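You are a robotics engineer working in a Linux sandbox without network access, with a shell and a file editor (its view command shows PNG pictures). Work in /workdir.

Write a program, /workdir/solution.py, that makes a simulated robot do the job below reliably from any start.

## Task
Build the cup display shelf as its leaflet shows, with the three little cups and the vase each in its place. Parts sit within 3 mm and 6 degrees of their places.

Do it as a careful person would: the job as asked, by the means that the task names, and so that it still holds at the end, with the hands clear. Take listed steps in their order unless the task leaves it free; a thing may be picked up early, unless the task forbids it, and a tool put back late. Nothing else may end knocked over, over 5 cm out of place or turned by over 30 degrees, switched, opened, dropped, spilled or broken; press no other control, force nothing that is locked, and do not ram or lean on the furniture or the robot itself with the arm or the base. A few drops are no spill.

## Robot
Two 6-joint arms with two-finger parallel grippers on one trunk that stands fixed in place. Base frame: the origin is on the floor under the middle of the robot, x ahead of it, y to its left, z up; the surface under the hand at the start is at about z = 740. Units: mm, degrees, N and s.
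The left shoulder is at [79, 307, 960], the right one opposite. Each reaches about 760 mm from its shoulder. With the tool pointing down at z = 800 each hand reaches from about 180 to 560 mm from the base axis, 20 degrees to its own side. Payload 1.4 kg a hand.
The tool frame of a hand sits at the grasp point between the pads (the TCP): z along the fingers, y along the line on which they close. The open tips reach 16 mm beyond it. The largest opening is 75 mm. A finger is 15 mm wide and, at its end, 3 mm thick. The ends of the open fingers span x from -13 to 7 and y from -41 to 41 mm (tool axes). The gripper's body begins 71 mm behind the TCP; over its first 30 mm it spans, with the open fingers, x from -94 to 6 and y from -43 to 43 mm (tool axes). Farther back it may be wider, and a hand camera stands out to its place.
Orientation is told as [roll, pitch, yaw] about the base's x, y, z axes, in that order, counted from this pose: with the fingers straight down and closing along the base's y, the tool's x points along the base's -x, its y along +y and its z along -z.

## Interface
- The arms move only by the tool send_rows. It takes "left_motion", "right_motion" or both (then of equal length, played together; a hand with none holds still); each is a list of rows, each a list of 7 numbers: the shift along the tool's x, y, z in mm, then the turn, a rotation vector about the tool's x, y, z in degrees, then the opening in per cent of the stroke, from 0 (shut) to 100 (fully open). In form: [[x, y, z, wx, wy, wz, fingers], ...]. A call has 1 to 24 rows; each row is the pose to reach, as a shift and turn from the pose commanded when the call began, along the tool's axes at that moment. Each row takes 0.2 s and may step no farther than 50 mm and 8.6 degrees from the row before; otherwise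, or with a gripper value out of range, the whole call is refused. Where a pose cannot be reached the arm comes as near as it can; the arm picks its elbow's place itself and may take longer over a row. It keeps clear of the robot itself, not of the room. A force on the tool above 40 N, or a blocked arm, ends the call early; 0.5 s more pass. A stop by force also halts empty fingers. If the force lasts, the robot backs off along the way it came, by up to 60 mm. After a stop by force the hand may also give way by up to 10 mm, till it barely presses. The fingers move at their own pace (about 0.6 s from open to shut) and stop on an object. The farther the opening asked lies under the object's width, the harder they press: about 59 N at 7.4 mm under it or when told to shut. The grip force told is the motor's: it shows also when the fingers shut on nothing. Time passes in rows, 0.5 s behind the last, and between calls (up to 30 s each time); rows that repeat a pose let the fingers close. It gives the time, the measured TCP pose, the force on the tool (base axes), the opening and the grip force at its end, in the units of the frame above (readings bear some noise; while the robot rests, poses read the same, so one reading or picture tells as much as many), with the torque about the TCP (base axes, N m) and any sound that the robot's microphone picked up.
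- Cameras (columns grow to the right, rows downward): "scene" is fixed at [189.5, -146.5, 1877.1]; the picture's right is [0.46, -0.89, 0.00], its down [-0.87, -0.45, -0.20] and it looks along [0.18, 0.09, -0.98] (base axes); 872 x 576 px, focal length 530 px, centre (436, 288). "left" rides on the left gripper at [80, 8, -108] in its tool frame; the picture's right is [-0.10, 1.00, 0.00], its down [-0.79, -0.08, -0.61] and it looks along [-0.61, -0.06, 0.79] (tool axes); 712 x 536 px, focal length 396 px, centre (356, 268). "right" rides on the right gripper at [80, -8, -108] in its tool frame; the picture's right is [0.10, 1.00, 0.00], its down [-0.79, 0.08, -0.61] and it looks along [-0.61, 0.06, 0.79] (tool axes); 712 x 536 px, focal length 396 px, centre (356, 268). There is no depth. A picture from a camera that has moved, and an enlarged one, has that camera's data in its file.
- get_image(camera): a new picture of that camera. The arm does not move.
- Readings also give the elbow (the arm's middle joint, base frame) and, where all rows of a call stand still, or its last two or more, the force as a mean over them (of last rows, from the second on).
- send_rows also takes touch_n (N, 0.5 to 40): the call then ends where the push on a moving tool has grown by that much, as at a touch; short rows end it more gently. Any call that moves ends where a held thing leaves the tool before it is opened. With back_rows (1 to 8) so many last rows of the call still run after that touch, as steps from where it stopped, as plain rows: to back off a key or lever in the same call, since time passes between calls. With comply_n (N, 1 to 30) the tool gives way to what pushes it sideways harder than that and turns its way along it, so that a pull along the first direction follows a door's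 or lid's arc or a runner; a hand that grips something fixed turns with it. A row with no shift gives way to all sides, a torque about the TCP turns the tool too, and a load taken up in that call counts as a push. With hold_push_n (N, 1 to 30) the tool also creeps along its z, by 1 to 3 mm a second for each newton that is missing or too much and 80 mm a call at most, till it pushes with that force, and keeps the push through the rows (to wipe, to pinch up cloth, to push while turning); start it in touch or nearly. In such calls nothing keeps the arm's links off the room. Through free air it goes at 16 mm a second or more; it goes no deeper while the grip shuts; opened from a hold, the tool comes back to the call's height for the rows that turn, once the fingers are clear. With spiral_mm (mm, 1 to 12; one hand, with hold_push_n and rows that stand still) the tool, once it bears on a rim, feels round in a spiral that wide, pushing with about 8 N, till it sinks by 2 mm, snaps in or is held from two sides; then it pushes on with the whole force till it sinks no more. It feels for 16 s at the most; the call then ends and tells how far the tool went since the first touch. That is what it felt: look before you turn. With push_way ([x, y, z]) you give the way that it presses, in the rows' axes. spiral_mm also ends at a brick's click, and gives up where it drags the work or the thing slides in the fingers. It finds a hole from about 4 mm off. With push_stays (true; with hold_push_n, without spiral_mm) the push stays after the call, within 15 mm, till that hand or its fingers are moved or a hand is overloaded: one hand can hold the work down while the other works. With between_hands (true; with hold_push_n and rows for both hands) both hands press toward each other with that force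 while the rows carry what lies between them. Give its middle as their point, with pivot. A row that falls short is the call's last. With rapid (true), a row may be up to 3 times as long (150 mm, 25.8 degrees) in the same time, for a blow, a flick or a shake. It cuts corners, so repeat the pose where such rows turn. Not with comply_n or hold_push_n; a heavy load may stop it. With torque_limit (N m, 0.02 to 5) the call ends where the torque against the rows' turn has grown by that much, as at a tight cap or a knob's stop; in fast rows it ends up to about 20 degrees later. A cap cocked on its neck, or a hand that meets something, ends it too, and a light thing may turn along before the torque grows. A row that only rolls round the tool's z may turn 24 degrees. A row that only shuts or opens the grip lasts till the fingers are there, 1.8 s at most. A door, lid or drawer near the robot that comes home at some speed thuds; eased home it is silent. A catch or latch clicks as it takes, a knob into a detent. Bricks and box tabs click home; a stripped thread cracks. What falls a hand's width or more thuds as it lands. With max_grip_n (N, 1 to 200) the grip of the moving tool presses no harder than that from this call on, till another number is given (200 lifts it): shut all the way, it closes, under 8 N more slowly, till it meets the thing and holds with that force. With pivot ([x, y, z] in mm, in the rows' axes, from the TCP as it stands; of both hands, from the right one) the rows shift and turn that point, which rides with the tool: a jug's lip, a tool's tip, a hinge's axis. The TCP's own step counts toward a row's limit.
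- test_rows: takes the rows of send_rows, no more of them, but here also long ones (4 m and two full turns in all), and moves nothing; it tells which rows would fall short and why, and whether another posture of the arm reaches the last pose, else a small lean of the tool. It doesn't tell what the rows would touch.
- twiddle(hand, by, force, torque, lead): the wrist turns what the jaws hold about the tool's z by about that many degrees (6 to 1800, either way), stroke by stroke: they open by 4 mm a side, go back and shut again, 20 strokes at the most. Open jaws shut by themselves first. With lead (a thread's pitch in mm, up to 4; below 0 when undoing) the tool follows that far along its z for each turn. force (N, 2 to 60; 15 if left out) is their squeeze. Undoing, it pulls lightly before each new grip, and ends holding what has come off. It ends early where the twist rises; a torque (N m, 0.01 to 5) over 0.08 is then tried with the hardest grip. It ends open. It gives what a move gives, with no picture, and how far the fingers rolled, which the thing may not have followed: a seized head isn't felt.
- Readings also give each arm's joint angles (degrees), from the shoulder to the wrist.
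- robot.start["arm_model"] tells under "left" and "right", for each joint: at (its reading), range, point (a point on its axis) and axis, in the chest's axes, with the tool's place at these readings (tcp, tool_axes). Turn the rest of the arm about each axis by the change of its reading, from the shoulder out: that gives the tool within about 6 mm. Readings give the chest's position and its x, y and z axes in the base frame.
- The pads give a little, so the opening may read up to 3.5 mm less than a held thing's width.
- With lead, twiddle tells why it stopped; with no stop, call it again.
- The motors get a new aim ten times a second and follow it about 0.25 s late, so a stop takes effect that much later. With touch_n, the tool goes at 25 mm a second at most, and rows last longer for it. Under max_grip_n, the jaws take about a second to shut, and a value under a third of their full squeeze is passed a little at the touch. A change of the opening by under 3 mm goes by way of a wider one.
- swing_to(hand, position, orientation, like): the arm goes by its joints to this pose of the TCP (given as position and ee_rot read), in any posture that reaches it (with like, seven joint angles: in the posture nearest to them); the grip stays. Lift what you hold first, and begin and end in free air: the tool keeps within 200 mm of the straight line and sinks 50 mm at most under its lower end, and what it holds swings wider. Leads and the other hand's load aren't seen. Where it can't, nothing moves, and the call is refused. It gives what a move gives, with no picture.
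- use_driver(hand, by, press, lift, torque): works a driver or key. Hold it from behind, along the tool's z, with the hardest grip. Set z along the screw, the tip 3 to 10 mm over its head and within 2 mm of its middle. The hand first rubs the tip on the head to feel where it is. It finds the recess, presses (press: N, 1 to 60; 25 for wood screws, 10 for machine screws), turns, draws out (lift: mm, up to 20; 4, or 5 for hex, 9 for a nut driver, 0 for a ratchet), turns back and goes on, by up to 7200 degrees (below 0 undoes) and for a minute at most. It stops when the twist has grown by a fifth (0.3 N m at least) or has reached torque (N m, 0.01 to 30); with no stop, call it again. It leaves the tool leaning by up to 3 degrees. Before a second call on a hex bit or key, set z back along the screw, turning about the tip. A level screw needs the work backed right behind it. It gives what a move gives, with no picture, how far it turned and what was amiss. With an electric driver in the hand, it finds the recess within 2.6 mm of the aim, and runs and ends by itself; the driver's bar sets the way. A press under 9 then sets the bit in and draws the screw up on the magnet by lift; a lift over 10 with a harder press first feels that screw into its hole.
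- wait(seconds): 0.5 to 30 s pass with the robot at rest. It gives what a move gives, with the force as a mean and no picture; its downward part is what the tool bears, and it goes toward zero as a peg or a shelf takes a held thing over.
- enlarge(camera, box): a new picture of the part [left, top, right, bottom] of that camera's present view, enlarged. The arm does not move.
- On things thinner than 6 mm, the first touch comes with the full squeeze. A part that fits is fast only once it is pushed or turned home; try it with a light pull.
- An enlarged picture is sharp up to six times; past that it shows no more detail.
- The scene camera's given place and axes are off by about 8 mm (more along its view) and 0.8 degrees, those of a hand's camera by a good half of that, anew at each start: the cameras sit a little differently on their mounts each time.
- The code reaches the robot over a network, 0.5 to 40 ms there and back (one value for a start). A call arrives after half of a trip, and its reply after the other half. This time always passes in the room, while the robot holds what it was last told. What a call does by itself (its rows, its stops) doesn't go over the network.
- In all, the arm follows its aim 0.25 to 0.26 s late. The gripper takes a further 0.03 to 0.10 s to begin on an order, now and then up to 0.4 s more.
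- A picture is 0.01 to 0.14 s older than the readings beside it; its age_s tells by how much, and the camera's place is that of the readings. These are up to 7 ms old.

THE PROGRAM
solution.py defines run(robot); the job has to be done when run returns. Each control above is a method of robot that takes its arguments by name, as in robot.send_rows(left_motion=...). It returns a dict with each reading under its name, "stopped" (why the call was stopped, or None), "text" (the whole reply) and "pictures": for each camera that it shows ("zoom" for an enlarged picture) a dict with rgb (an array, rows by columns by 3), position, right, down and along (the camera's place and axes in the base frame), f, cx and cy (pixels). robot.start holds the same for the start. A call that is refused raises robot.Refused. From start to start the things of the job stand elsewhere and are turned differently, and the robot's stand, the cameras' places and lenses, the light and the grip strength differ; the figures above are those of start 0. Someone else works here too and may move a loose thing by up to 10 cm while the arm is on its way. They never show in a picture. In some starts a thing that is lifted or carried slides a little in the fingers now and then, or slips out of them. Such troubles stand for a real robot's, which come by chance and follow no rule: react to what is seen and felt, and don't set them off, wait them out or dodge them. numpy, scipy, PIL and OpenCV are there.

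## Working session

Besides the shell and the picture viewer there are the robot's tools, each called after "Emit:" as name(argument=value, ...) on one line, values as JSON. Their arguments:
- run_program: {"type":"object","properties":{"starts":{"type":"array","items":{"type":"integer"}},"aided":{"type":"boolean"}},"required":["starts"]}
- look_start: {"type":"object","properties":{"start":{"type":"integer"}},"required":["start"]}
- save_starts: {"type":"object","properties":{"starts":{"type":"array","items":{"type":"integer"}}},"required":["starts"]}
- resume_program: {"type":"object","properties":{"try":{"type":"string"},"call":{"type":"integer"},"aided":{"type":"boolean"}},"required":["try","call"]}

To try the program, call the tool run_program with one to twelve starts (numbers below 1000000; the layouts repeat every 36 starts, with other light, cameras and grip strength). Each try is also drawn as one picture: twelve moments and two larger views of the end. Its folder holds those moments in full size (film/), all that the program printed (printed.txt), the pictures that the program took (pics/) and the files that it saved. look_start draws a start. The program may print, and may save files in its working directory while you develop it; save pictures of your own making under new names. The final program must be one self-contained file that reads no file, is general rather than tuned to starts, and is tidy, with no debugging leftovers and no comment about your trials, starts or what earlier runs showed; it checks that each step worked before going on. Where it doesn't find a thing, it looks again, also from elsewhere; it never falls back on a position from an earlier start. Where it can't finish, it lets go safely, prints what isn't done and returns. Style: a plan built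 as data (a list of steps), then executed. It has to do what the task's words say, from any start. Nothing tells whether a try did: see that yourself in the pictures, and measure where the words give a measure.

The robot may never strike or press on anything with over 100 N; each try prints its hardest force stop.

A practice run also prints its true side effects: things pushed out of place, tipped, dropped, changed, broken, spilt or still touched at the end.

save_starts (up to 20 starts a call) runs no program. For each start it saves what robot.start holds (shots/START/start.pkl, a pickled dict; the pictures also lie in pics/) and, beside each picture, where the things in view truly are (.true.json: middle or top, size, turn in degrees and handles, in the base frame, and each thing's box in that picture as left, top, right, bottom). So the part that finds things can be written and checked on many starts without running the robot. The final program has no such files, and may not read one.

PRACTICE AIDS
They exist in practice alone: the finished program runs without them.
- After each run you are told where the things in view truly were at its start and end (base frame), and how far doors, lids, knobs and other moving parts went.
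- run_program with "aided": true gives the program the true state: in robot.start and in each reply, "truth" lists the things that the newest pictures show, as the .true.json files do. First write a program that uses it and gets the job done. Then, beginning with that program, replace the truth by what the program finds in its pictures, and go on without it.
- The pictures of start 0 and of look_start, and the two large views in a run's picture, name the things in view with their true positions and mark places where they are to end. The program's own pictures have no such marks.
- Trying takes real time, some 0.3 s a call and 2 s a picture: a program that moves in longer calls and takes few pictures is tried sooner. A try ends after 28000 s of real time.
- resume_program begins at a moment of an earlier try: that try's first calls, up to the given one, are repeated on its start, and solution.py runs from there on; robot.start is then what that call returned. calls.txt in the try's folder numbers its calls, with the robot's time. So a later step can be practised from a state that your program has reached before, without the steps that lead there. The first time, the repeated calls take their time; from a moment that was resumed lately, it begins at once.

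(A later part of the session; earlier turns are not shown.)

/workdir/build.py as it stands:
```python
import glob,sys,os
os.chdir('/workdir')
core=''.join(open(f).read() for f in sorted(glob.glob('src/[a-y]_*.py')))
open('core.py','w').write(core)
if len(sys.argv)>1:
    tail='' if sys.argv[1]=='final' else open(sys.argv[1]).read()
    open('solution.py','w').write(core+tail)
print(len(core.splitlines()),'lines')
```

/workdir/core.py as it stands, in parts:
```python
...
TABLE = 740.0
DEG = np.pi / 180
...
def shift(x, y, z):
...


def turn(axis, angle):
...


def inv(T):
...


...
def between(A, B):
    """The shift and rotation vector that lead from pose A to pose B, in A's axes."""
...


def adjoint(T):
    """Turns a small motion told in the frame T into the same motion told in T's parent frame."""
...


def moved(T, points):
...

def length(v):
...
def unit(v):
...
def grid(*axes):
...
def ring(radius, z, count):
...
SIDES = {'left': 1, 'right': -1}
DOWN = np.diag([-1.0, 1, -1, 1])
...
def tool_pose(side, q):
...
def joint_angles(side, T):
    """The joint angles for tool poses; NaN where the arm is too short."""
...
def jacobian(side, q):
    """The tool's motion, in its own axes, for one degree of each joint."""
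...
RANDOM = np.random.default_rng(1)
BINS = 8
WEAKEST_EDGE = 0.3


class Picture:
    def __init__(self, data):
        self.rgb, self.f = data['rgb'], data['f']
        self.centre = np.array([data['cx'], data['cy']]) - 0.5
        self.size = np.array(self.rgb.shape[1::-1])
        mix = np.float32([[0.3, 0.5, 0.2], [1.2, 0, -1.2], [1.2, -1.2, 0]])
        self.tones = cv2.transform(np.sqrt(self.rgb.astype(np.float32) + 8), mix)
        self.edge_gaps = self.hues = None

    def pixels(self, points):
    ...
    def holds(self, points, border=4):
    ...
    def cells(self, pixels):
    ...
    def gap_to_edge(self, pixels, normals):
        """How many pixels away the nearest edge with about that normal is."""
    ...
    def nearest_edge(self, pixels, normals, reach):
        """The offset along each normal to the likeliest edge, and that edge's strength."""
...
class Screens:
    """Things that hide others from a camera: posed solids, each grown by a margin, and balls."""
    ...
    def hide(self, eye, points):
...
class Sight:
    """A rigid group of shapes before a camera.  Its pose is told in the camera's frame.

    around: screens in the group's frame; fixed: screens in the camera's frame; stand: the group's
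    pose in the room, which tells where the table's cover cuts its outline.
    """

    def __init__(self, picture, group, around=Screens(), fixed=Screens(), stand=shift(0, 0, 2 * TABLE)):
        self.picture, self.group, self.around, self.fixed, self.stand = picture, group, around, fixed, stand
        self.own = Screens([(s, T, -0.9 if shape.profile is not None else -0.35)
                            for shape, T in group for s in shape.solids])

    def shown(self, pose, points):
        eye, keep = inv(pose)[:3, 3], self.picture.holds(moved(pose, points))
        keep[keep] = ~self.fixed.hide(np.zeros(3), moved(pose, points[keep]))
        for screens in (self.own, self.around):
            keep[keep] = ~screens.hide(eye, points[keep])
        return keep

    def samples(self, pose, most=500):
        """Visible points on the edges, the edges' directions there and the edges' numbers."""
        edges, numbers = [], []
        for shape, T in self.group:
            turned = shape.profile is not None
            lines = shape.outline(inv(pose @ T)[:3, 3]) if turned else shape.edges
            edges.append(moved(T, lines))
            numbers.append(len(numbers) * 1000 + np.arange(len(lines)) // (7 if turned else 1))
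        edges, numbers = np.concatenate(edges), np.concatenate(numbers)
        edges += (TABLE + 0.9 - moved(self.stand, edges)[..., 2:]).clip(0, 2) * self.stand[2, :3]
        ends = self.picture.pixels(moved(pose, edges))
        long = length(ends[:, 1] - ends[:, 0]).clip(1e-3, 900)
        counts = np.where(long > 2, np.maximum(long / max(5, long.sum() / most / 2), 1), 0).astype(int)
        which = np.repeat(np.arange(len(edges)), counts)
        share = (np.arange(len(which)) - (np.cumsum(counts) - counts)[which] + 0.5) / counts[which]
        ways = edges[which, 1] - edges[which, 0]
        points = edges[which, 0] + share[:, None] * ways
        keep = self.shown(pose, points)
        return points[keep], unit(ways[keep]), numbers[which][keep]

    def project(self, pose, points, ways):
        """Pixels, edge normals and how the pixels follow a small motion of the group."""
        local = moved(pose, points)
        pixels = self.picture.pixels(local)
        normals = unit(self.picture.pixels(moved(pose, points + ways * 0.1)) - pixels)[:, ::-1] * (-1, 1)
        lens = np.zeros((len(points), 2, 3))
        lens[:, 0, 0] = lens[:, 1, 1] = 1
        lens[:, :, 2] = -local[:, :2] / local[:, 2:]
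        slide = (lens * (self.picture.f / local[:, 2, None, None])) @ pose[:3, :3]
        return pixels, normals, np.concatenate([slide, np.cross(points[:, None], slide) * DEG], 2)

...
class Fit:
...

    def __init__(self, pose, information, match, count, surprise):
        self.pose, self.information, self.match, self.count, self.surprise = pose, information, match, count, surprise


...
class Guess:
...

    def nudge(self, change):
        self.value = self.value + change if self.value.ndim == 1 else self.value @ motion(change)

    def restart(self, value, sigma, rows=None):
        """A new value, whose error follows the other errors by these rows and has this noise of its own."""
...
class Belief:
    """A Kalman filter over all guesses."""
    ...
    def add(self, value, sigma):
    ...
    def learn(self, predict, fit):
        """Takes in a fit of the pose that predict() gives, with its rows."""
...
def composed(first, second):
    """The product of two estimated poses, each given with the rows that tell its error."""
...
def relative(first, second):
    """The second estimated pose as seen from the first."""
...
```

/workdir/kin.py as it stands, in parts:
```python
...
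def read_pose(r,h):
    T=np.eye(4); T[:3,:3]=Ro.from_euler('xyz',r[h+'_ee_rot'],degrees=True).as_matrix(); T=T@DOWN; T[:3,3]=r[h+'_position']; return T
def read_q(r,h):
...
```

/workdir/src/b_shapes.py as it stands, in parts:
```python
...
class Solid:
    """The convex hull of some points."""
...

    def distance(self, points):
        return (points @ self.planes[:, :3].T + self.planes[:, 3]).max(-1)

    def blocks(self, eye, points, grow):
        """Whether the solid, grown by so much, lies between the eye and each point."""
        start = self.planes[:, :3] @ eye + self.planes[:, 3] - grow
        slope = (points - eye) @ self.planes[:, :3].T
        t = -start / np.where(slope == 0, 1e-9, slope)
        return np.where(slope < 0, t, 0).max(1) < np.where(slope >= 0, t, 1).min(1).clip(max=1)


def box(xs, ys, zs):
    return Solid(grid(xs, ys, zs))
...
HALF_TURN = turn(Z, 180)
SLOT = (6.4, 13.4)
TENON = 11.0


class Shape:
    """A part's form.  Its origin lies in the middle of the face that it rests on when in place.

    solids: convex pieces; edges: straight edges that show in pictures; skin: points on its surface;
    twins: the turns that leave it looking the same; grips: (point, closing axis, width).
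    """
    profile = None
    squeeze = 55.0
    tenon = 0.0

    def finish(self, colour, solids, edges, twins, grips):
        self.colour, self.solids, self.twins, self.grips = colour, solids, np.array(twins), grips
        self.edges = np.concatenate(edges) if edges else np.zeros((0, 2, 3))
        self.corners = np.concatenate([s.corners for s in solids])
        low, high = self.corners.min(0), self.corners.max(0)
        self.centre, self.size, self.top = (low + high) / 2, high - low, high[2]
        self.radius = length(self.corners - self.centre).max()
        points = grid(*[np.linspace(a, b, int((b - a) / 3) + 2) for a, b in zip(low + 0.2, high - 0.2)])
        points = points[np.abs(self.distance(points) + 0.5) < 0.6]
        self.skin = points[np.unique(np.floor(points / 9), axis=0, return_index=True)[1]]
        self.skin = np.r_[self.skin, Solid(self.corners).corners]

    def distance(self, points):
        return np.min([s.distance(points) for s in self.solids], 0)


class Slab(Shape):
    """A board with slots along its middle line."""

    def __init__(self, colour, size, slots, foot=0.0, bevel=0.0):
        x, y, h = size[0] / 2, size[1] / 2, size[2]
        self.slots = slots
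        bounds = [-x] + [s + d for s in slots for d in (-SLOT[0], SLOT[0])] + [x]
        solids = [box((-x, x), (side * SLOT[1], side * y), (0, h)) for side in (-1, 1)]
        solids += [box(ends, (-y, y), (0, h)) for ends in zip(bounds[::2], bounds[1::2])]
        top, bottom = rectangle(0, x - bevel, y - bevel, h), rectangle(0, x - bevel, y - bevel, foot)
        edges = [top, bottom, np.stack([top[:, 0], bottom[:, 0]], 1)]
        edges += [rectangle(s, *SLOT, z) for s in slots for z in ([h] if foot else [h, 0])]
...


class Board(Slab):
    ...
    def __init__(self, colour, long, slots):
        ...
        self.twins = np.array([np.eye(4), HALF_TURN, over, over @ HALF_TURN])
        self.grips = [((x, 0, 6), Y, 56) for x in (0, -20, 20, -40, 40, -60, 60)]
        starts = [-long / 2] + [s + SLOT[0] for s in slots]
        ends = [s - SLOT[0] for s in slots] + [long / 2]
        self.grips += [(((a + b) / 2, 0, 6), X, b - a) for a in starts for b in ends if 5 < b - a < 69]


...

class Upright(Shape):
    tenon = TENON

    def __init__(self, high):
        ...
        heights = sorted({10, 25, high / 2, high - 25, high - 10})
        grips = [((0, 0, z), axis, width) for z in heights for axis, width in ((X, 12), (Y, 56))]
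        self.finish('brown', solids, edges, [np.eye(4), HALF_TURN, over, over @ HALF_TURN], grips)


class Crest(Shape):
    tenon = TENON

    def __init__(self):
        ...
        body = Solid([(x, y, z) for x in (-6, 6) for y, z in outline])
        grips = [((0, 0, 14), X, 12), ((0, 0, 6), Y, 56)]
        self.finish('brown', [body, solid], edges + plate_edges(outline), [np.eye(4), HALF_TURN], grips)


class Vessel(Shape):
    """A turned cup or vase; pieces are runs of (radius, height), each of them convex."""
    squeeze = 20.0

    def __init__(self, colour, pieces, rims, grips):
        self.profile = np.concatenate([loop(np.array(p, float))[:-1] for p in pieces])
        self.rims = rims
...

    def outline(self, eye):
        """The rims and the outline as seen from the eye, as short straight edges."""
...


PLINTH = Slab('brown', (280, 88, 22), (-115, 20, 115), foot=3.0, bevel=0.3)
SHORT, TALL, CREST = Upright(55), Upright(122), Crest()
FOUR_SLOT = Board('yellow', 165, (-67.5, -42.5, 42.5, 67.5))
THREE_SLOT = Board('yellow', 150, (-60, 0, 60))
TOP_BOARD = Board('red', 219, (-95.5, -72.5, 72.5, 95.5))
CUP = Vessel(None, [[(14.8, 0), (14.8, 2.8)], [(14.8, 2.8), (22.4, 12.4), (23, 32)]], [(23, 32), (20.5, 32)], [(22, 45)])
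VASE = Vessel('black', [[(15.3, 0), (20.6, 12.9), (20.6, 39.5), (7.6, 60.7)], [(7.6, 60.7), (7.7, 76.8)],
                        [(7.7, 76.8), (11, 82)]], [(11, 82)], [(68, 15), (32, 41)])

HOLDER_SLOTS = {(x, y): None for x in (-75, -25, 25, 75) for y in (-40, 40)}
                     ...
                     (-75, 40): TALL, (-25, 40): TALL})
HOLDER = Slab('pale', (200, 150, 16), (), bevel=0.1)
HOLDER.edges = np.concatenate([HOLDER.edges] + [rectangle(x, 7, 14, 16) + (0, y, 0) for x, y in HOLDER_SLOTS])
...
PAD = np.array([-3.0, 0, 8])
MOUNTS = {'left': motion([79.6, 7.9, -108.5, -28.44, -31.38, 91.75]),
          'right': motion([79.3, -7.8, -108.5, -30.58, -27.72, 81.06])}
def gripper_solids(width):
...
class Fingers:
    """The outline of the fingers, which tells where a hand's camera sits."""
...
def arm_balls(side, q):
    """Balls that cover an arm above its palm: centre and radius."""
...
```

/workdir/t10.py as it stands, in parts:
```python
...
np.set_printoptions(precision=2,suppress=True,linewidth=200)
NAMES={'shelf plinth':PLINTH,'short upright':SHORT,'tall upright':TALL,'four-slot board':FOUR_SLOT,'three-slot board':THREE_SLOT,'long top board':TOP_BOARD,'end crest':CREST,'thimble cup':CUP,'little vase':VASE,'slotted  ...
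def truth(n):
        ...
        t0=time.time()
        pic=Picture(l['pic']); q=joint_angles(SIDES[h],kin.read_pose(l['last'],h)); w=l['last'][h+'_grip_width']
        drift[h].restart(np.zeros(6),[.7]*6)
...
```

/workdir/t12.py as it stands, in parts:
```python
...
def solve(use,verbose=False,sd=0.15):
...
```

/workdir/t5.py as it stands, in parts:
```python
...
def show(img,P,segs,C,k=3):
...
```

View /workdir/tmp/v.png

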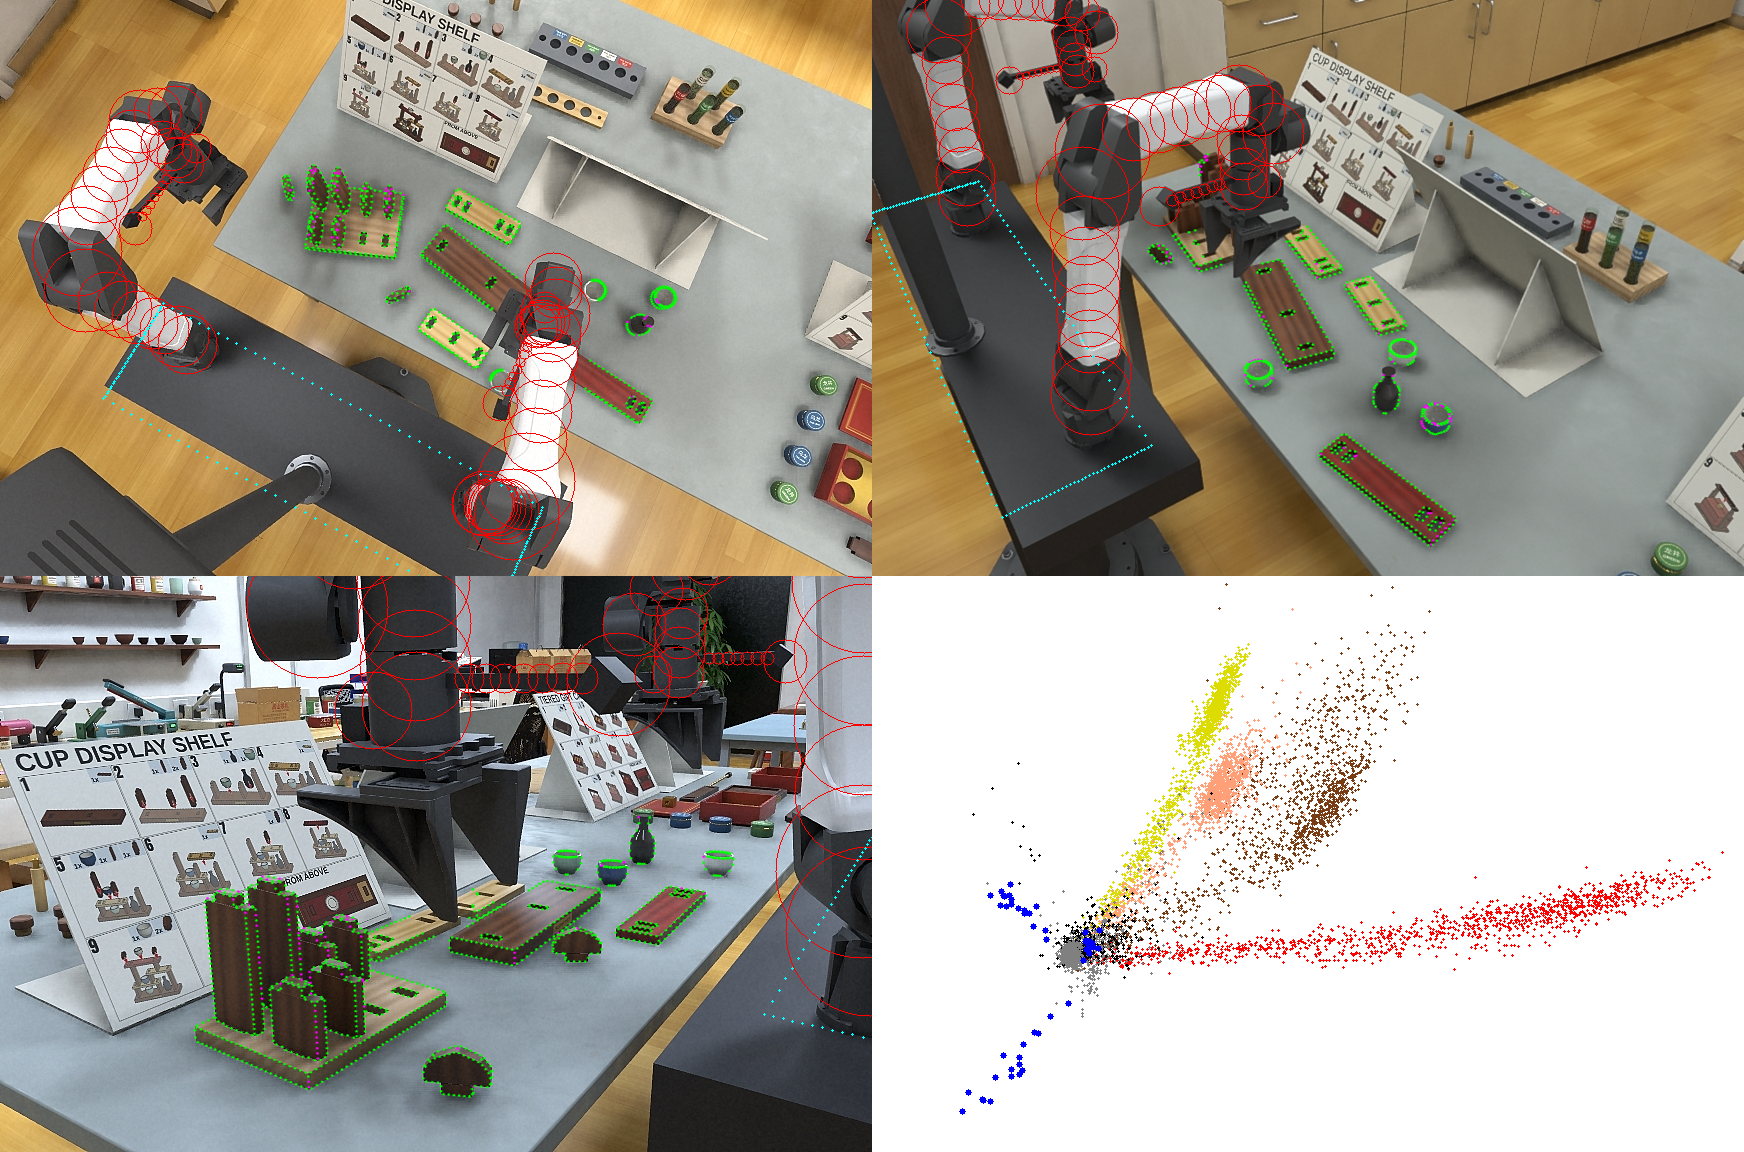

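```bash
cd /workdir; python - <<'E'
s=open('src/c_vision.py').read()
s=s.replace('''    around: screens in the group's frame; fixed: screens in the camera's frame; stand: the group's
    pose in the room, which tells where the table's cover cuts its outline.
''','''    stand: the group's pose in the room; around: screens in the room; fixed: screens that ride with
    the camera, in its frame.
''')
s=s.replace("def __init__(self, picture, group, around=Screens(), fixed=Screens(), stand=shift(0, 0, 2 * TABLE)):","def __init__(self, picture, group, stand=shift(0, 0, 2 * TABLE), around=Screens(), fixed=Screens()):")
s=s.replace('''        for screens in (self.own, self.around):
            keep[keep] = ~screens.hide(eye, points[keep])
        return keep
''','''        keep[keep] = ~self.own.hide(eye, points[keep])
        keep[keep] = ~self.around.hide((self.stand @ inv(pose))[:3, 3], moved(self.stand, points[keep]))
        return keep
''')
s=s.replace('''        self.edge_gaps = self.hues = None
''','''        logs = np.log(cv2.GaussianBlur(self.rgb, (0, 0), 1).astype(np.float32) + 8)
        self.hues = cv2.transform(logs, np.float32([[1, -1, 0], [0, 1, -1], [0, 1, 0]]))
        self.edge_gaps = None

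    def balance(self, table_pixels):
        """From now on colours are told against that of the table, which most of these pixels show."""
        hues = self.hues[self.cells(table_pixels)]
        grey = hues[(np.abs(hues[:, 0] + 0.05) < 0.15) & (np.abs(hues[:, 1]) < 0.2) & (hues[:, 2] > 4.3)]
        self.hues -= np.median(grey, 0) if len(grey) > 20 else np.float32([-0.04, 0.02, 5])

    def coloured(self, pixels, colour):
        red, yellow, light = np.moveaxis(self.hues[self.cells(pixels)], -1, 0)
        strength, angle = np.hypot(red, yellow), np.arctan2(yellow, red) / DEG
        if colour == 'black':
            return (light < -0.35) & (strength < 0.14)
        if colour == 'table':
            return (strength < 0.04) & (light < 0.25)
        if colour == 'glaze':
            return (strength < 0.1) | (red < 0)
        low, high, most = HUES[colour]
        return (strength > 0.08) & (strength < most) & (angle > low) & (angle < high)
''')
s=s.replace("WEAKEST_EDGE = 0.3\n","WEAKEST_EDGE = 0.3\nHUES = {'red': (-8, 15, 1.5), 'brown': (15, 52, 1.0), 'pale': (38, 57, 0.55), 'yellow': (48, 72, 0.56)}\n")
s=s.replace('''    def project(self, pose, points, ways):''','''    def colour_share(self, pose):
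        """The share of the group's visible surface that has its proper colour in the picture."""
        right = []
        for shape, T in self.group:
            points = moved(T, shape.skin[self.shown(pose, moved(T, shape.skin))])
            right.append(self.picture.coloured(self.picture.pixels(moved(pose, points)), shape.colour))
        right = np.concatenate(right)
        return right.mean() if len(right) > 5 else 1.0

    def project(self, pose, points, ways):''')
open('src/c_vision.py','w').write(s)
s=open('src/b_shapes.py').read()
s=s.replace("CUP = Vessel(None,","CUP = Vessel('glaze',")
s=s.replace('''    twins: the turns that leave it looking the same; grips: (point, closing axis, width).
    """
    profile = None
    squeeze = 55.0
    tenon = 0.0
''','''    twins: the turns that leave it looking the same; grips: (point, closing axis, width);
    usual: the share of its edges that a picture shows at least; wobble: how far its height and its
    two tilts may be off when it stands on the table.
    """
    profile, squeeze, tenon, usual, wobble = None, 55.0, 0.0, 0.7, (0.1, 0.1, 0.1)
''')
s=s.replace('''        self.skin = np.r_[self.skin, Solid(self.corners).corners]
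''','''        self.hull = Solid(self.corners)
        self.skin = np.r_[self.skin, self.hull.corners]
''')
s=s.replace('''    def distance(self, points):
        return np.min([s.distance(points) for s in self.solids], 0)
''','''    def distance(self, points):
        return np.min([s.distance(points) for s in self.solids], 0)

    def on_table(self, T):
        """The part so turned, resting on the table above the origin."""
        middle = moved(T, self.centre[None])[0]
        return shift(-middle[0], -middle[1], TABLE - moved(T, self.corners)[:, 2].min()) @ T

    def rests(self, fallen):
        """The ways in which it may rest on the table: as laid out, or also after a fall."""
        return [self.on_table(T) for T in [np.eye(4)] + (self.falls if fallen else [])]
''')
s=s.replace('''    """A board with slots along its middle line."""
''','''    """A board with slots along its middle line."""
    usual, wobble, falls = 0.82, (0.03, 0.02, 0.01), []
''')
s=s.replace('''class Upright(Shape):
    tenon = TENON
''','''class Upright(Shape):
    tenon, falls = TENON, [turn(Y, 90), turn(X, 90)]
''').replace('''class Crest(Shape):
    tenon = TENON
''','''class Crest(Shape):
    tenon, wobble, falls = TENON, (0.5, 0.5, 5), [turn(Y, 90)]
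''')
s=s.replace('''        grips = [((0, 0, z), axis, width) for z in heights for axis, width in ((X, 12), (Y, 56))]
''','''        grips = [((x, 0, z), axis, width) for z in heights for x, axis, width in PLATE_GRIPS]
''').replace("TENON = 11.0\n","TENON = 11.0\nPLATE_GRIPS = [(0, X, 12), (0, Y, 56), (6, Y, 56), (-6, Y, 56)]\n")
s=s.replace("grips = [((0, 0, 14), X, 12), ((0, 0, 6), Y, 56)]","grips = [((x, 0, 15 if axis == X else 8), axis, width) for x, axis, width in PLATE_GRIPS]")
s=s.replace("self.grips = [((x, 0, 6), Y, 56)","self.grips = [((x, 0, 12), Y, 56)").replace("(((a + b) / 2, 0, 6), X, b - a)","(((a + b) / 2, 0, 12), X, b - a)")
s=s.replace('''    squeeze = 20.0

    def __init__(self, colour, pieces, rims, grips):
''','''    squeeze, usual = 20.0, 0.66

    def __init__(self, colour, pieces, rims, grips, falls):
        self.falls = [turn(Y, angle) for angle in falls]
''').replace("[(23, 32), (20.5, 32)], [(22, 45)])","[(23, 32), (20.5, 32)],\n             [(22, 45)], [88, 180])").replace("[(68, 15), (32, 41)])","[(71, 22), (30, 41)], [90])")
s=s.replace("HOLDER = Slab(","PLATFORM = box((-90, 185), (-405, 405), (825, 897))\nHOLDER = Slab(")
open('src/b_shapes.py','w').write(s)
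E
cat > src/e_world.py <<'E'


class Hand:
    """An arm with its gripper and camera, and the errors between its readings and its true pose."""

    def __init__(self, name, belief):
        self.name, self.side = name, SIDES[name]
        self.base = belief.add(np.eye(4), [9, 7, 5, 0.8, 0.9, 0])
        self.offsets = belief.add(np.zeros(6), [2] * 6)
        self.sag = belief.add([0, 0.2, 0, 0.8, 0.2, 0], [0, 0.5, 0.6, 0.6, 0.4, 0])
        self.drift = belief.add(np.zeros(6), DRIFT)
        self.flange = belief.add(shift(2, 0, -1.5), [1.5, 1, 1.5, 0.4, 0.4, 0.7])
        self.mount = belief.add(MOUNTS[name], [5, 4, 6, 0.4, 0.4, 0.4])
        self.grip = belief.add(shift(*PAD), np.zeros(6))
        self.shoulder = shift(60, 300 * self.side, 960)
        self.q = self.width = self.part = self.hold = None

    def read(self, reply):
        T = shift(*reply[self.name + '_position'])
        T[:3, :3] = Rotation.from_euler('xyz', reply[self.name + '_ee_rot'], degrees=True).as_matrix()
        q = joint_angles(self.side, T @ DOWN)
        if self.q is not None:
            way = np.abs(q - self.q).max()
            kept = np.exp(-way / 25)
            fresh = np.hypot(DRIFT * np.sqrt(1 - kept ** 2), PLAY * min(way / 0.3, 1))
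            self.drift.restart(kept * self.drift.value, fresh, kept * self.drift.rows())
        self.q, self.width = q, reply[self.name + '_grip_width']

    @staticmethod
    def levers(q):
        """How gravity pulls on each joint."""
        a = q * DEG
        none, fore = 0 * a[..., 0], a[..., 1] + a[..., 2]
        return np.stack([none, np.sin(a[..., 1]), np.cos(fore), -np.sin(fore + a[..., 3]), -np.sin(a[..., 4]), none], -1)

    def true_angles(self, q):
        return q + self.offsets.value + self.drift.value + self.sag.value * self.levers(q)

    def stand(self):
        return self.shoulder @ self.base.value @ inv(self.shoulder)

    def pose(self, q=None):
        """The true pose of the tool at these readings."""
        return self.stand() @ tool_pose(self.side, self.true_angles(self.q if q is None else q)) @ self.flange.value

    def readings(self, T):
        """The joint readings at which the tool truly has these poses."""
        a = joint_angles(self.side, inv(self.stand()) @ T @ inv(self.flange.value))
        return 2 * a - self.true_angles(2 * a - self.true_angles(a)) + a - self.true_angles(a)

    def balls(self, q=None):
        out = arm_balls(self.side, self.true_angles(self.q if q is None else q))
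        out[..., :3] = moved(self.stand(), out[..., :3])
        return out

    def tool(self):
        a = self.true_angles(self.q)
        rows = self.offsets.rows() + self.drift.rows() + self.levers(self.q)[:, None] * self.sag.rows()
        arm = inv(self.shoulder) @ tool_pose(self.side, a), jacobian(self.side, a) @ rows
        return composed(composed((self.shoulder @ self.base.value, self.base.rows()), arm), self.flange.estimate())

    def camera(self):
        return composed(self.tool(), self.mount.estimate())

    def carried(self):
        """The pose of the held part in the tool's frame."""
        return self.grip.value @ self.hold


class Part:
    def __init__(self, name, shape, belief):
        self.name, self.shape = name, shape
        self.guess = belief.add(shape.rests(False)[0], np.zeros(6))
        self.support = self.hand = None
        self.found = self.built = self.fallen = False
        self.last_fit = None
        self.tint = np.zeros(3)

    def estimate(self):
        if self.hand is None:
            return self.guess.estimate()
        held = composed(self.hand.tool(), self.hand.grip.estimate())
        return composed(held, (self.hand.hold, 0 * held[1]))

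    @property
    def pose(self):
        return self.guess.value if self.hand is None else self.hand.pose() @ self.hand.carried()

    @property
    def middle(self):
        return moved(self.pose, self.shape.centre[None])[0]


DRIFT = np.array([0.14, 0.1, 0.1, 0.1, 0.12, 0.12])
PLAY = np.array([0.08, 0.04, 0.04, 0.05, 0.05, 0.05])
SEATED = [0.35, 0.35, 0.15, 0.15, 0.3, 0.9]
WORK_AREA = ((190, 760), (-600, 540))
CELL = 10
CELLS = grid(np.arange(170, 800, CELL), np.arange(-660, 600, CELL), [TABLE + 1])
GLAZES = {'green': (-0.09, 0.07), 'blue': (-0.1, -0.15), 'white': (0.025, 0.015)}


class View:
    """A picture together with the camera that took it."""

    def __init__(self, world, data, hand):
        self.world, self.hand, self.picture = world, hand, Picture(data)
        self.camera = hand.camera if hand else world.scene.estimate
        table = moved(inv(self.camera()[0]), CELLS[::7])
        table = table[self.picture.holds(table)]
        self.picture.balance(self.picture.pixels(table[~self.fixed([]).hide(np.zeros(3), table)]))

    def riding(self, without):
        """The solids that ride with the camera, in its frame."""
        if not self.hand:
            return []
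        solids = [(s, T, 1.0) for s, T in gripper_solids(self.hand.width)]
        if self.hand.part and self.hand.part not in without:
            solids += [(s, self.hand.carried(), 1.0) for s in self.hand.part.shape.solids]
        return [(s, inv(self.hand.mount.value) @ T, grow) for s, T, grow in solids]

    def standing(self, without):
        """The other solids and balls that may hide something, in the room's frame."""
        solids, spheres = [(PLATFORM, np.eye(4), 5)], []
        for part in self.world.parts:
            if part.found and part not in without and (part.hand is None or part.hand is not self.hand):
                solids += [(s, T, -0.35) for T in [part.pose] for s in part.shape.solids]
        for hand in self.world.hands:
            spheres.append(hand.balls()[:8 if hand is self.hand else None] + (0, 0, 0, 4))
            if hand is not self.hand:
                solids += [(s, tool @ T, 4) for tool in [hand.pose()] for s, T in gripper_solids(hand.width)]
        return solids, np.concatenate(spheres)

    def fixed(self, without):
        return Screens(self.riding(without))

    def sight(self, parts):
        """A sight of these parts, as one group in the frame of the first."""
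        stand = parts[0].pose
        group = [(part.shape, inv(stand) @ part.pose) for part in parts]
        return Sight(self.picture, group, stand, Screens(*self.standing(parts)), self.fixed(parts))

    def cover(self, without):
        """Which pixels show the robot or a part that is already known."""
        mask = np.zeros(self.picture.rgb.shape[:2], np.uint8)
        to_camera = inv(self.camera()[0])
        solids, spheres = self.standing(without)
        for solid, T, _ in self.riding(without) + [(s, to_camera @ T, grow) for s, T, grow in solids]:
            corners = moved(T, solid.corners)
            if corners[:, 2].max() > 10:
                corners[:, 2] = corners[:, 2].clip(10)
                cv2.fillConvexPoly(mask, cv2.convexHull(self.picture.pixels(corners).astype(np.int32)), 1)
        for centre, radius in zip(moved(to_camera, spheres[:, :3]), spheres[:, 3]):
            if centre[2] > radius:
                u, v = self.picture.pixels(centre)
                cv2.circle(mask, (int(u), int(v)), int(radius * self.picture.f / centre[2]), 1, -1)
        return cv2.dilate(mask, np.ones((5, 5), np.uint8)) > 0

    def candidates(self, sight, rest, cover, around):
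        """A few poses on the table where the colours and the upper edges of a group fit the picture."""
        picture, to_camera = self.picture, inv(self.camera()[0])
        shape = sight.group[0][0]
        skins = [(s.colour, moved(rest @ T, s.centre + 0.8 * (s.skin - s.centre))) for s, T in sight.group]
        skins = [(colour, p[RANDOM.choice(len(p), max(20 // len(skins), 4))]) for colour, p in skins]
        lines = moved(rest, shape.edges if shape.profile is None else shape.outline(inv(rest)[2, :3] * 0 + rest[2, :3] * 1e4))
        long = length(lines[:, 1] - lines[:, 0])
        lines = lines[RANDOM.choice(len(lines), 300, p=long / long.sum())]
        ways = unit(lines[:, 1] - lines[:, 0])
        rim = lines[:, 0] + RANDOM.random((300, 1)) * (lines[:, 1] - lines[:, 0])
        upper = (shape.distance(moved(inv(rest), rim + (0, 0, 2.5))) > 0.4) & (np.abs(ways[:, 2]) < 0.9)
        rim, ways = rim[upper][:36], ways[upper][:36]

        def poses(x):
            return shift(x[:, 0], x[:, 1], 0) @ turn(Z, x[:, 2])

        def merit(x, blur):
            T = to_camera @ poses(x)
            total = 0
            for colour, points in skins:
                local = moved(T, points)
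                pixels = picture.pixels(local)
                hidden = cover[picture.cells(pixels)] | ~picture.holds(local)
                total += np.where(hidden, 0.3, picture.coloured(pixels, colour)).mean(1) / len(skins)
            local = moved(T, rim)
            pixels = picture.pixels(local)
            normals = (picture.pixels(moved(T, rim + ways)) - pixels)[..., ::-1] * (-1, 1)
            gaps = picture.gap_to_edge(pixels, normals) * local[..., 2] / picture.f
            hidden = cover[picture.cells(pixels)] | ~picture.holds(local)
            return 0.6 * total + np.where(hidden, 0.25, 1 / (1 + (gaps / blur) ** 2)).mean(1)

        area = WORK_AREA if around is None else [(c - 140, c + 140) for c in around[:2]]
        spots = grid(*[np.arange(a, b, 5) for a, b in area], [moved(rest, shape.centre[None])[0, 2]])
        local = moved(to_camera, spots)
        pixels = picture.pixels(local)
        spots = spots[picture.holds(local) & ~cover[picture.cells(pixels)] & picture.coloured(pixels, shape.colour)]
        if len(spots) < 4:
            return []
        count = int(np.clip(len(spots) * 12, 1500, 7000))
        x = np.c_[spots[RANDOM.choice(len(spots), count), :2], RANDOM.uniform(0, 360, count)]
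        for blur in (6, 4.5, 3.2, 2.2):
            x = x[np.argsort(-merit(x, blur))]
            x = x[np.sort(np.unique(np.floor(x / (14, 14, 45)), axis=0, return_index=True)[1])[:int(blur * 12)]]
            step = 0.7 * blur * np.array([1, 1, 70 / shape.radius])
            x = np.r_[x, np.repeat(x, 14, 0) + RANDOM.normal(size=(14 * len(x), 3)) * step]
        merits, out = merit(x, 2.0), []
        while len(out) < 3 and merits.max() > 0.8:
            best = x[merits.argmax()]
            out.append(poses(best[None])[0] @ rest)
            merits[length(x[:, :2] - best[:2]) < 0.5 * shape.radius] = 0
        return out


class World:
    """All parts, both arms and the fixed camera, kept up to date from pictures."""

    def __init__(self, start):
        self.belief = Belief()
        self.hands = [Hand(name, self.belief) for name in SIDES]
        self.read(start)
        data = start['pictures']['scene']
        camera = shift(*data['position'])
        camera[:3, :3] = Rotation.from_matrix(np.array([data['right'], data['down'], data['along']]).T).as_matrix()
        self.scene = self.belief.add(camera, [6, 6, 9, 0.6, 0.6, 0.6])
        self.parts = [Part(name, shape, self.belief) for name, shape in KIT]
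        self.plinth, self.holder = self.parts[:2]
        for (x, y), shape in HOLDER_SLOTS.items():
            if shape:
                upright = next(p for p in self.parts if p.shape is shape and not p.support)
                self.rest_on(upright, self.holder, self.holder.pose @ shift(x, y, HOLDER.top), [0.6, 0.6, 0.1, 0.3, 0.5, 2])
        self.bare, self.seen = np.zeros(len(CELLS)), np.zeros(len(CELLS))
        self.walls = []

    def read(self, reply):
        for hand in self.hands:
            hand.read(reply)

    def family(self, part):
        """A part and everything that stands on it."""
        return [part] + [p for child in self.parts if child.support is part for p in self.family(child)]

    def rest_on(self, part, support, pose, sigma):
        part.support = support
        part.guess.restart(pose, sigma, adjoint(inv(pose) @ support.pose) @ support.guess.rows() if support else None)

    def shake(self, part, slide, swivel):
        """The part may have slid on the table by about so much, with all that stands on it."""
        rows = sum(p.guess.rows().T @ adjoint(inv(p.pose) @ shift(*part.middle)) for p in self.family(part))
        self.belief.cov += (rows * np.square([slide, slide, 0, 0, 0, swivel])) @ rows.T

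    def study(self, view):
        """Fits every part that the picture should show, the best visible first."""
        camera = view.camera()[0]
        shown = []
        for part in self.parts:
            part.last_fit = None
            if part.found and view.picture.holds(moved(inv(camera) @ part.pose, part.shape.skin)).any():
                shown.append((len(view.sight([part]).samples(inv(camera) @ part.pose)[0]), part))
        doubtful = [part for count, part in sorted(shown, key=lambda s: -s[0]) if count >= 18 and not self.follow(view, part)]
        for part in doubtful:
            if not self.follow(view, part):
                self.doubt(view, part)

    def follow(self, view, part, usual=None):
        """Fits a part where it is believed to be; tells whether it is there."""
        def predict():
            return relative(view.camera(), part.estimate())

        pose, rows = predict()
        sight = view.sight([part])
        fit = part.last_fit = sight.fit(pose, self.belief.spread(rows))
        if fit is None:
            return False
        fit.good = fit.match >= (usual or part.shape.usual) and fit.surprise < 5.5 and sight.colour_share(fit.pose) > 0.45
        if fit.good:
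            self.belief.learn(predict, fit)
            if part.shape is CUP:
                wall = np.r_[ring(22.8, 24, 24), ring(21.8, 32, 24)]
                pixels = view.picture.pixels(moved(fit.pose, wall[sight.shown(fit.pose, wall)]))
                hues = view.picture.hues[view.picture.cells(pixels)][:, :2]
                part.tint += np.r_[hues.sum(0), len(hues)] * (view.picture.f / fit.pose[2, 3]) ** 2
        return fit.good

    def doubt(self, view, part):
        """A part does not show well where it should.  It may have been moved, or only be hard to see."""
        fit = part.last_fit
        if fit is None:
            return
        if part.support is None and part.hand is None and self.detect(view, part, part.middle, fit.match + 0.12):
            return
        if self.follow(view, part, part.shape.usual - 0.15):
            return
        alone = Sight(view.picture, [(part.shape, np.eye(4))])
        if part.support is None and part.hand is None and fit.count > max(45, 0.7 * len(alone.samples(fit.pose)[0])):
            if fit.match < 0.45 and view.sight([part]).colour_share(fit.pose) < (2 if part.shape is CUP else 0.7):
                for lost in self.family(part):
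                    lost.found = False

    def detect(self, view, part, around=None, least=0.0):
        """Looks for a part on the table, anywhere or around a place; tells whether it was found."""
        family, shape = self.family(part), part.shape
        sight, cover = view.sight(family), view.cover(family)
        camera, rows = view.camera()
        others = [p for p in self.parts if p.found and p.hand is None and p not in family]
        results = []
        for rest in shape.rests(part.fallen):
            for pose in view.candidates(sight, rest, cover, around):
                if any(p.shape.distance(moved(inv(p.pose) @ pose, shape.skin)).min() < -6 for p in others):
                    continue
                level = adjoint(inv(pose) @ shift(*pose[:3, 3]))
                spread = np.linalg.solve(level, self.belief.spread(adjoint(inv(pose) @ camera) @ rows)) @ level
                spread[[0, 1, 5]] = spread[:, [0, 1, 5]] = 0
                spread = level @ (spread + np.diag(np.square([3, 3, 0, 0, 0, 250 / shape.radius]))) @ level.T
                spread += np.diag(np.square([0, 0, *shape.wobble, 0]))
                fits = []
                for twin in [np.eye(4), HALF_TURN] if part is self.plinth else [np.eye(4)]:
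                    sight.stand = pose @ twin
                    fit = sight.fit(inv(camera) @ sight.stand, adjoint(twin) @ spread @ adjoint(twin).T)
                    if fit:
                        fits.append((fit.match, sight.stand, fit))
                if not fits:
                    continue
                fits.sort(key=lambda f: -f[0])
                _, sight.stand, fit = fits[0]
                whole = Sight(view.picture, sight.group).samples(fit.pose, anywhere=True)[0]
                clear = len(fits) == 1 or (fit.match - fits[1][0]) * fit.count > 3.5
                if (clear and fit.match > max(shape.usual + 0.03, least) and fit.count > max(40, 0.72 * len(whole))
                        and sight.colour_share(fit.pose) > 0.65 and self.stands_free(view, sight, cover)):
                    results.append((fit.match, sight.stand, fit))
        if not results:
            return False
        _, pose, fit = max(results, key=lambda r: r[0])
        change = pose @ inv(part.pose)
        for p in family:
            p.guess.value, p.found = change @ p.guess.value, True
        if len(family) == 1:
            part.guess.restart(pose, [0, 0, *shape.wobble, 0] if pose[2, 2] > 0.9 else [0.5, 0.5, 0.5, 1, 1, 1])
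        self.shake(part, 40, 20)
        self.belief.learn(lambda: relative(view.camera(), part.estimate()), fit)
        for p in family:
            self.follow(view, p, p.shape.usual - 0.05)
        return True

    @staticmethod
    def stands_free(view, sight, cover):
        """Whether a small thing is surrounded by table, and so is not a print or a piece of something else."""
        shape = sight.group[0][0]
        middle = moved(sight.stand, shape.centre[None])[0]
        local = moved(inv(view.camera()[0]), ring(shape.radius + 16, TABLE, 40) + (*middle[:2], 0))
        pixels = view.picture.pixels(local[view.picture.holds(local)])
        pixels = pixels[~cover[view.picture.cells(pixels)]]
        return shape.radius > 60 or len(pixels) < 5 or view.picture.coloured(pixels, 'table').mean() > 0.4

    def detect_missing(self, view):
        failed = []
        for part in self.parts:
            if not part.found and part.support is None and (part.shape, part.fallen) not in failed:
                if not self.detect(view, part):
                    failed.append((part.shape, part.fallen))

    def find_camera(self, view):
        """Learns where a hand's camera sits from the outline of the fingers."""
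        mount = view.hand.mount

        def predict():
            return relative(mount.estimate(), (np.eye(4), 0 * mount.rows()))

        pose, rows = predict()
        fit = Sight(view.picture, [(Fingers(view.hand.width), np.eye(4))]).fit(pose, self.belief.spread(rows))
        if fit and fit.match > 0.75:
            self.belief.learn(predict, fit)
        return bool(fit and fit.match > 0.75)

    def table_cells(self, view):
        """For each cell of the table: whether the picture shows it, and whether it looks bare."""
        picture, local = view.picture, moved(inv(view.camera()[0]), CELLS)
        pixels = picture.pixels(local)
        cover = cv2.dilate(view.cover([]).astype(np.uint8), np.ones((13, 13), np.uint8))
        seen = picture.holds(local) & (cover[picture.cells(pixels)] == 0)
        gap = np.min([picture.gap_to_edge(pixels, np.array(n)) for n in ((1, 0), (1, 1), (0, 1), (-1, 1))], 0)
        return seen, seen & picture.coloured(pixels, 'table') & (gap * local[:, 2] / picture.f > 0.6 * CELL)

    def find_walls(self):
        """Whatever stands behind the work area is taken as a wall that begins where the bare table ends."""
        xs, ys = np.unique(CELLS[:, 0]), np.unique(CELLS[:, 1])
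        taken = ((self.bare < 0.5 * self.seen) & (CELLS[:, 0] > 520)).reshape(len(xs), len(ys))
        front = np.where(taken.any(0), xs[taken.argmax(0)], xs[-1])
        nearest = max(p.middle[0] for p in self.parts if p.found) + 25
        self.walls = []
        for i in range(0, len(ys), 9):
            x = max(np.median(front[max(i - 2, 0):i + 11]), nearest)
            lean = [(x + far + 0.15 * z, y, TABLE + z) for far in (0, 300) for y in (ys[i], ys[i] + 90) for z in (0, 310)]
            self.walls.append(Solid(lean))

    def cup(self, glaze):
        """The cup whose colour is most like this glaze, given that each glaze occurs once."""
        cups = [p for p in self.parts if p.shape is CUP]
        tints = np.array([p.tint[:2] / max(p.tint[2], 1e-6) for p in cups])
        order = max(itertools.permutations(GLAZES), key=lambda names: (tints * [GLAZES[n] for n in names]).sum())
        return cups[order.index(glaze)]


KIT = [('plinth', PLINTH), ('holder', HOLDER), ('four-slot board', FOUR_SLOT), ('three-slot board', THREE_SLOT),
       ('top board', TOP_BOARD), ('vase', VASE)] + [('tall upright', TALL)] * 2 + [('short upright', SHORT)] * 4 \
    + [('crest', CREST)] * 2 + [('cup', CUP)] * 3
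E
python - <<'E'
s=open('src/d_belief.py').read()
s=s.replace('''    def nudge(self, change):''','''    def estimate(self):
        return self.value, self.rows()

    def nudge(self, change):''')
open('src/d_belief.py','w').write(s)
s=open('src/c_vision.py').read()
s=s.replace("def samples(self, pose, most=500):","def samples(self, pose, most=500, anywhere=False):").replace("        keep = self.shown(pose, points)\n        return points[keep]","        keep = ~self.own.hide(inv(pose)[:3, 3], points) if anywhere else self.shown(pose, points)\n        return points[keep]")
s=s.replace("count, surprise\n","count, surprise\n        self.good = False\n")
open('src/c_vision.py','w').write(s)
s=open('src/e_world.py').read()
s=s.replace("shape.outline(inv(rest)[2, :3] * 0 + rest[2, :3] * 1e4)","shape.outline(rest[2, :3] * 1e4)")
s=s.replace("return 2 * a - self.true_angles(2 * a - self.true_angles(a)) + a - self.true_angles(a)","q = 2 * a - self.true_angles(a)\n        return q + a - self.true_angles(q)")
s=s.replace("spread = np.linalg.solve(level, self.belief.spread(adjoint(inv(pose) @ camera) @ rows)) @ level","spread = level.T @ self.belief.spread(adjoint(inv(pose) @ camera) @ rows) @ level")
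open('src/e_world.py','w').write(s)
E
python build.py
cat > dev.py <<'E'
"""offline helpers"""
import core as c, numpy as np, cv2, json, pickle, glob
from mont import mont
np.set_printoptions(precision=2,suppress=True,linewidth=220)
NAMES={'shelf plinth':'plinth','short upright':'short upright','tall upright':'tall upright','four-slot board':'four-slot board','three-slot board':'three-slot board','long top board':'top board','end crest':'crest','thimble cup':'cup','little vase':'vase','slotted parts holder':'holder'}
SH=dict(c.KIT)
def truth(n):
    out={}
    for cam in ('scene','left','right'):
        for t in json.load(open(f'/workdir/shots/{n}/pics/000_{cam}.true.json'))['things']:
            if t['name'] in NAMES:
                s=SH[NAMES[t['name']]]; z=756 if isinstance(s,c.Upright) else 740+s.tenon
                out[t['name'],tuple(t['centre'])]=(NAMES[t['name']],c.shift(*t['centre'][:2],z)@c.turn(c.Z,t['yaw']))
    P=[p for p in out.values() if p[0]!='holder']
    U=[T for s,T in P if s=='tall upright']; R=U[0].copy(); R[:3,3]=np.mean([T[:3,3] for T in U],0)
    S=np.mean([T[:3,3] for s,T in P if s=='short upright'],0)
    if (c.inv(R)@[*S,1])[1]>0: R=R@c.HALF_TURN
    return P+[('holder',R@c.shift(50,-40,-16))]
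def overlay(view,m=c):
    img=view.picture.rgb.copy(); C=view.camera()[0]
    for p in view.world.parts:
        if not p.found: continue
        s=view.sight([p]); T=m.inv(C)@p.pose; pts,w,_=s.samples(T)
        if not len(pts): continue
        uv,n,_=s.project(T,pts,w); o,st=view.picture.nearest_edge(uv,n,2.)
        col=(0,255,0) if p.last_fit is not None and p.last_fit.good else (255,0,0)
        for u,a,b in zip(uv,o,st): cv2.circle(img,(int(u[0]*16),int(u[1]*16)),10,col if abs(a)<1.2 and b>.3 else (255,0,255),-1,cv2.LINE_AA,4)
    return img
E
cat > t16.py <<'E'
from dev import *
from core import *
import time,sys
ims=[]
for n in range(18):
    st=pickle.load(open(f'shots/{n}/start.pkl','rb')); TR=truth(n); t0=time.time()
    w=World(st); txt=''
    for h in [None]+w.hands:
        d=st['pictures'][h.name if h else 'scene']; v=View(w,d,h)
        if h: ok=w.find_camera(v); txt+='' if ok else ' NOCAM'
        w.study(v); w.detect_missing(v); ims.append(overlay(v)); txt+=' %d'%sum(p.found for p in w.parts)
    bad=[]
    for p in w.parts:
        if not p.found: bad.append('-'+p.name); continue
        c_=[T for s,T in TR if s==p.name]
        if not c_: continue
        T=min(c_,key=lambda T:length(T[:3,3]-p.pose[:3,3])); d=length(T[:3,3]-p.pose[:3,3]); a=min(length(between(T@k,p.pose)[3:]) for k in p.shape.twins)
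        if d>14 or (a>4 and p.shape.profile is None): bad.append(f'{p.name}({d:.0f},{a:.0f})')
    print(n,txt,'%.1fs'%(time.time()-t0),bad)
pickle.dump(ims,open('tmp/ims.pkl','wb'))
E
OMP_NUM_THREADS=1 python t16.py
```

```text
1110 lines
0  3 4 6 3.2s ['-plinth', '-holder', '-top board', '-tall upright', '-tall upright', '-short upright', '-short upright', '-short upright', '-short upright', 'crest(19,7)', '-cup', '-cup']
1  8 12 13 2.7s ['plinth(18,1)', 'holder(18,0)', 'four-slot board(20,1)', 'three-slot board(20,1)', 'top board(20,1)', '-vase', 'tall upright(19,1)', 'tall upright(19,1)', 'short upright(18,0)', 'short upright(18,1)', 'short upright(19,1)', 'short upright(19,1)', 'crest(19,2)', '-crest', 'cup(19,5)', '-cup', '-cup']
2  6 7 7 2.7s ['-holder', '-vase', '-tall upright', '-tall upright', '-short upright', '-short upright', '-short upright', '-short upright', '-crest', '-cup']
3  3 3 7 2.5s ['-holder', '-tall upright', '-tall upright', '-short upright', '-short upright', '-short upright', '-short upright', '-crest', '-crest', '-cup']
4  3 3 8 2.7s ['-holder', '-vase', '-tall upright', '-tall upright', '-short upright', '-short upright', '-short upright', '-short upright', '-crest']
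5  3 3 5 2.5s ['-plinth', '-holder', 'top board(18,1)', '-vase', '-tall upright', '-tall upright', '-short upright', '-short upright', '-short upright', '-short upright', '-crest', '-crest', 'cup(14,3)', 'cup(18,1)', '-cup']
6  9 12 13 3.1s ['-top board', '-crest', '-crest', '-cup']
7  5 6 6 2.7s ['-holder', '-top board', '-vase', '-tall upright', '-tall upright', '-short upright', '-short upright', '-short upright', '-short upright', '-crest', '-cup']
8  4 4 8 3.0s ['-holder', '-four-slot board', '-three-slot board', 'top board(15,1)', 'vase(18,6)', '-tall upright', '-tall upright', '-short upright', '-short upright', '-short upright', '-short upright', 'cup(18,7)', 'cup(15,2)', 'cup(17,1)']
9  9 12 13 2.4s ['plinth(16,1)', 'holder(16,0)', 'four-slot board(16,0)', 'three-slot board(17,0)', 'top board(17,1)', 'vase(17,1)', 'tall upright(16,0)', 'tall upright(16,0)', 'short upright(15,0)', 'short upright(15,0)', 'short upright(16,1)', 'short upright(16,1)', '-crest', '-crest', 'cup(17,4)', '-cup', '-cup']
10  3 4 6 2.8s ['-holder', '-top board', '-vase', '-tall upright', '-tall upright', '-short upright', '-short upright', '-short upright', '-short upright', '-crest', '-cup']
11  2 3 9 2.8s ['-holder', '-vase', '-tall upright', '-tall upright', '-short upright', '-short upright', '-short upright', '-short upright']
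12  5 6 8 2.7s ['-holder', '-four-slot board', '-tall upright', '-tall upright', '-short upright', '-short upright', '-short upright', '-short upright', '-crest']
13  5 6 7 2.8s ['plinth(16,0)', '-holder', 'four-slot board(17,1)', 'three-slot board(17,1)', '-top board', '-vase', '-tall upright', '-tall upright', '-short upright', '-short upright', '-short upright', '-short upright', 'crest(15,1)', '-crest', 'cup(19,2)', 'cup(15,5)', 'cup(16,3)']
14  2 4 7 3.0s ['-holder', '-top board', '-tall upright', '-tall upright', '-short upright', '-short upright', '-short upright', '-short upright', '-crest', '-cup']
15  4 11 14 3.0s ['plinth(27,2)', '-four-slot board', 'three-slot board(25,1)', 'top board(25,1)', '-vase', 'tall upright(10,4)', 'short upright(13,4)', 'short upright(15,3)', 'crest(29,1)', '-crest', 'cup(22,2)', 'cup(22,2)', 'cup(20,3)']
16  4 4 9 2.7s ['-holder', '-tall upright', '-tall upright', '-short upright', '-short upright', '-short upright', '-short upright', '-crest']
17  6 6 7 2.7s ['-holder', '-top board', '-tall upright', '-tall upright', '-short upright', '-short upright', '-short upright', '-short upright', '-crest', '-crest']
```

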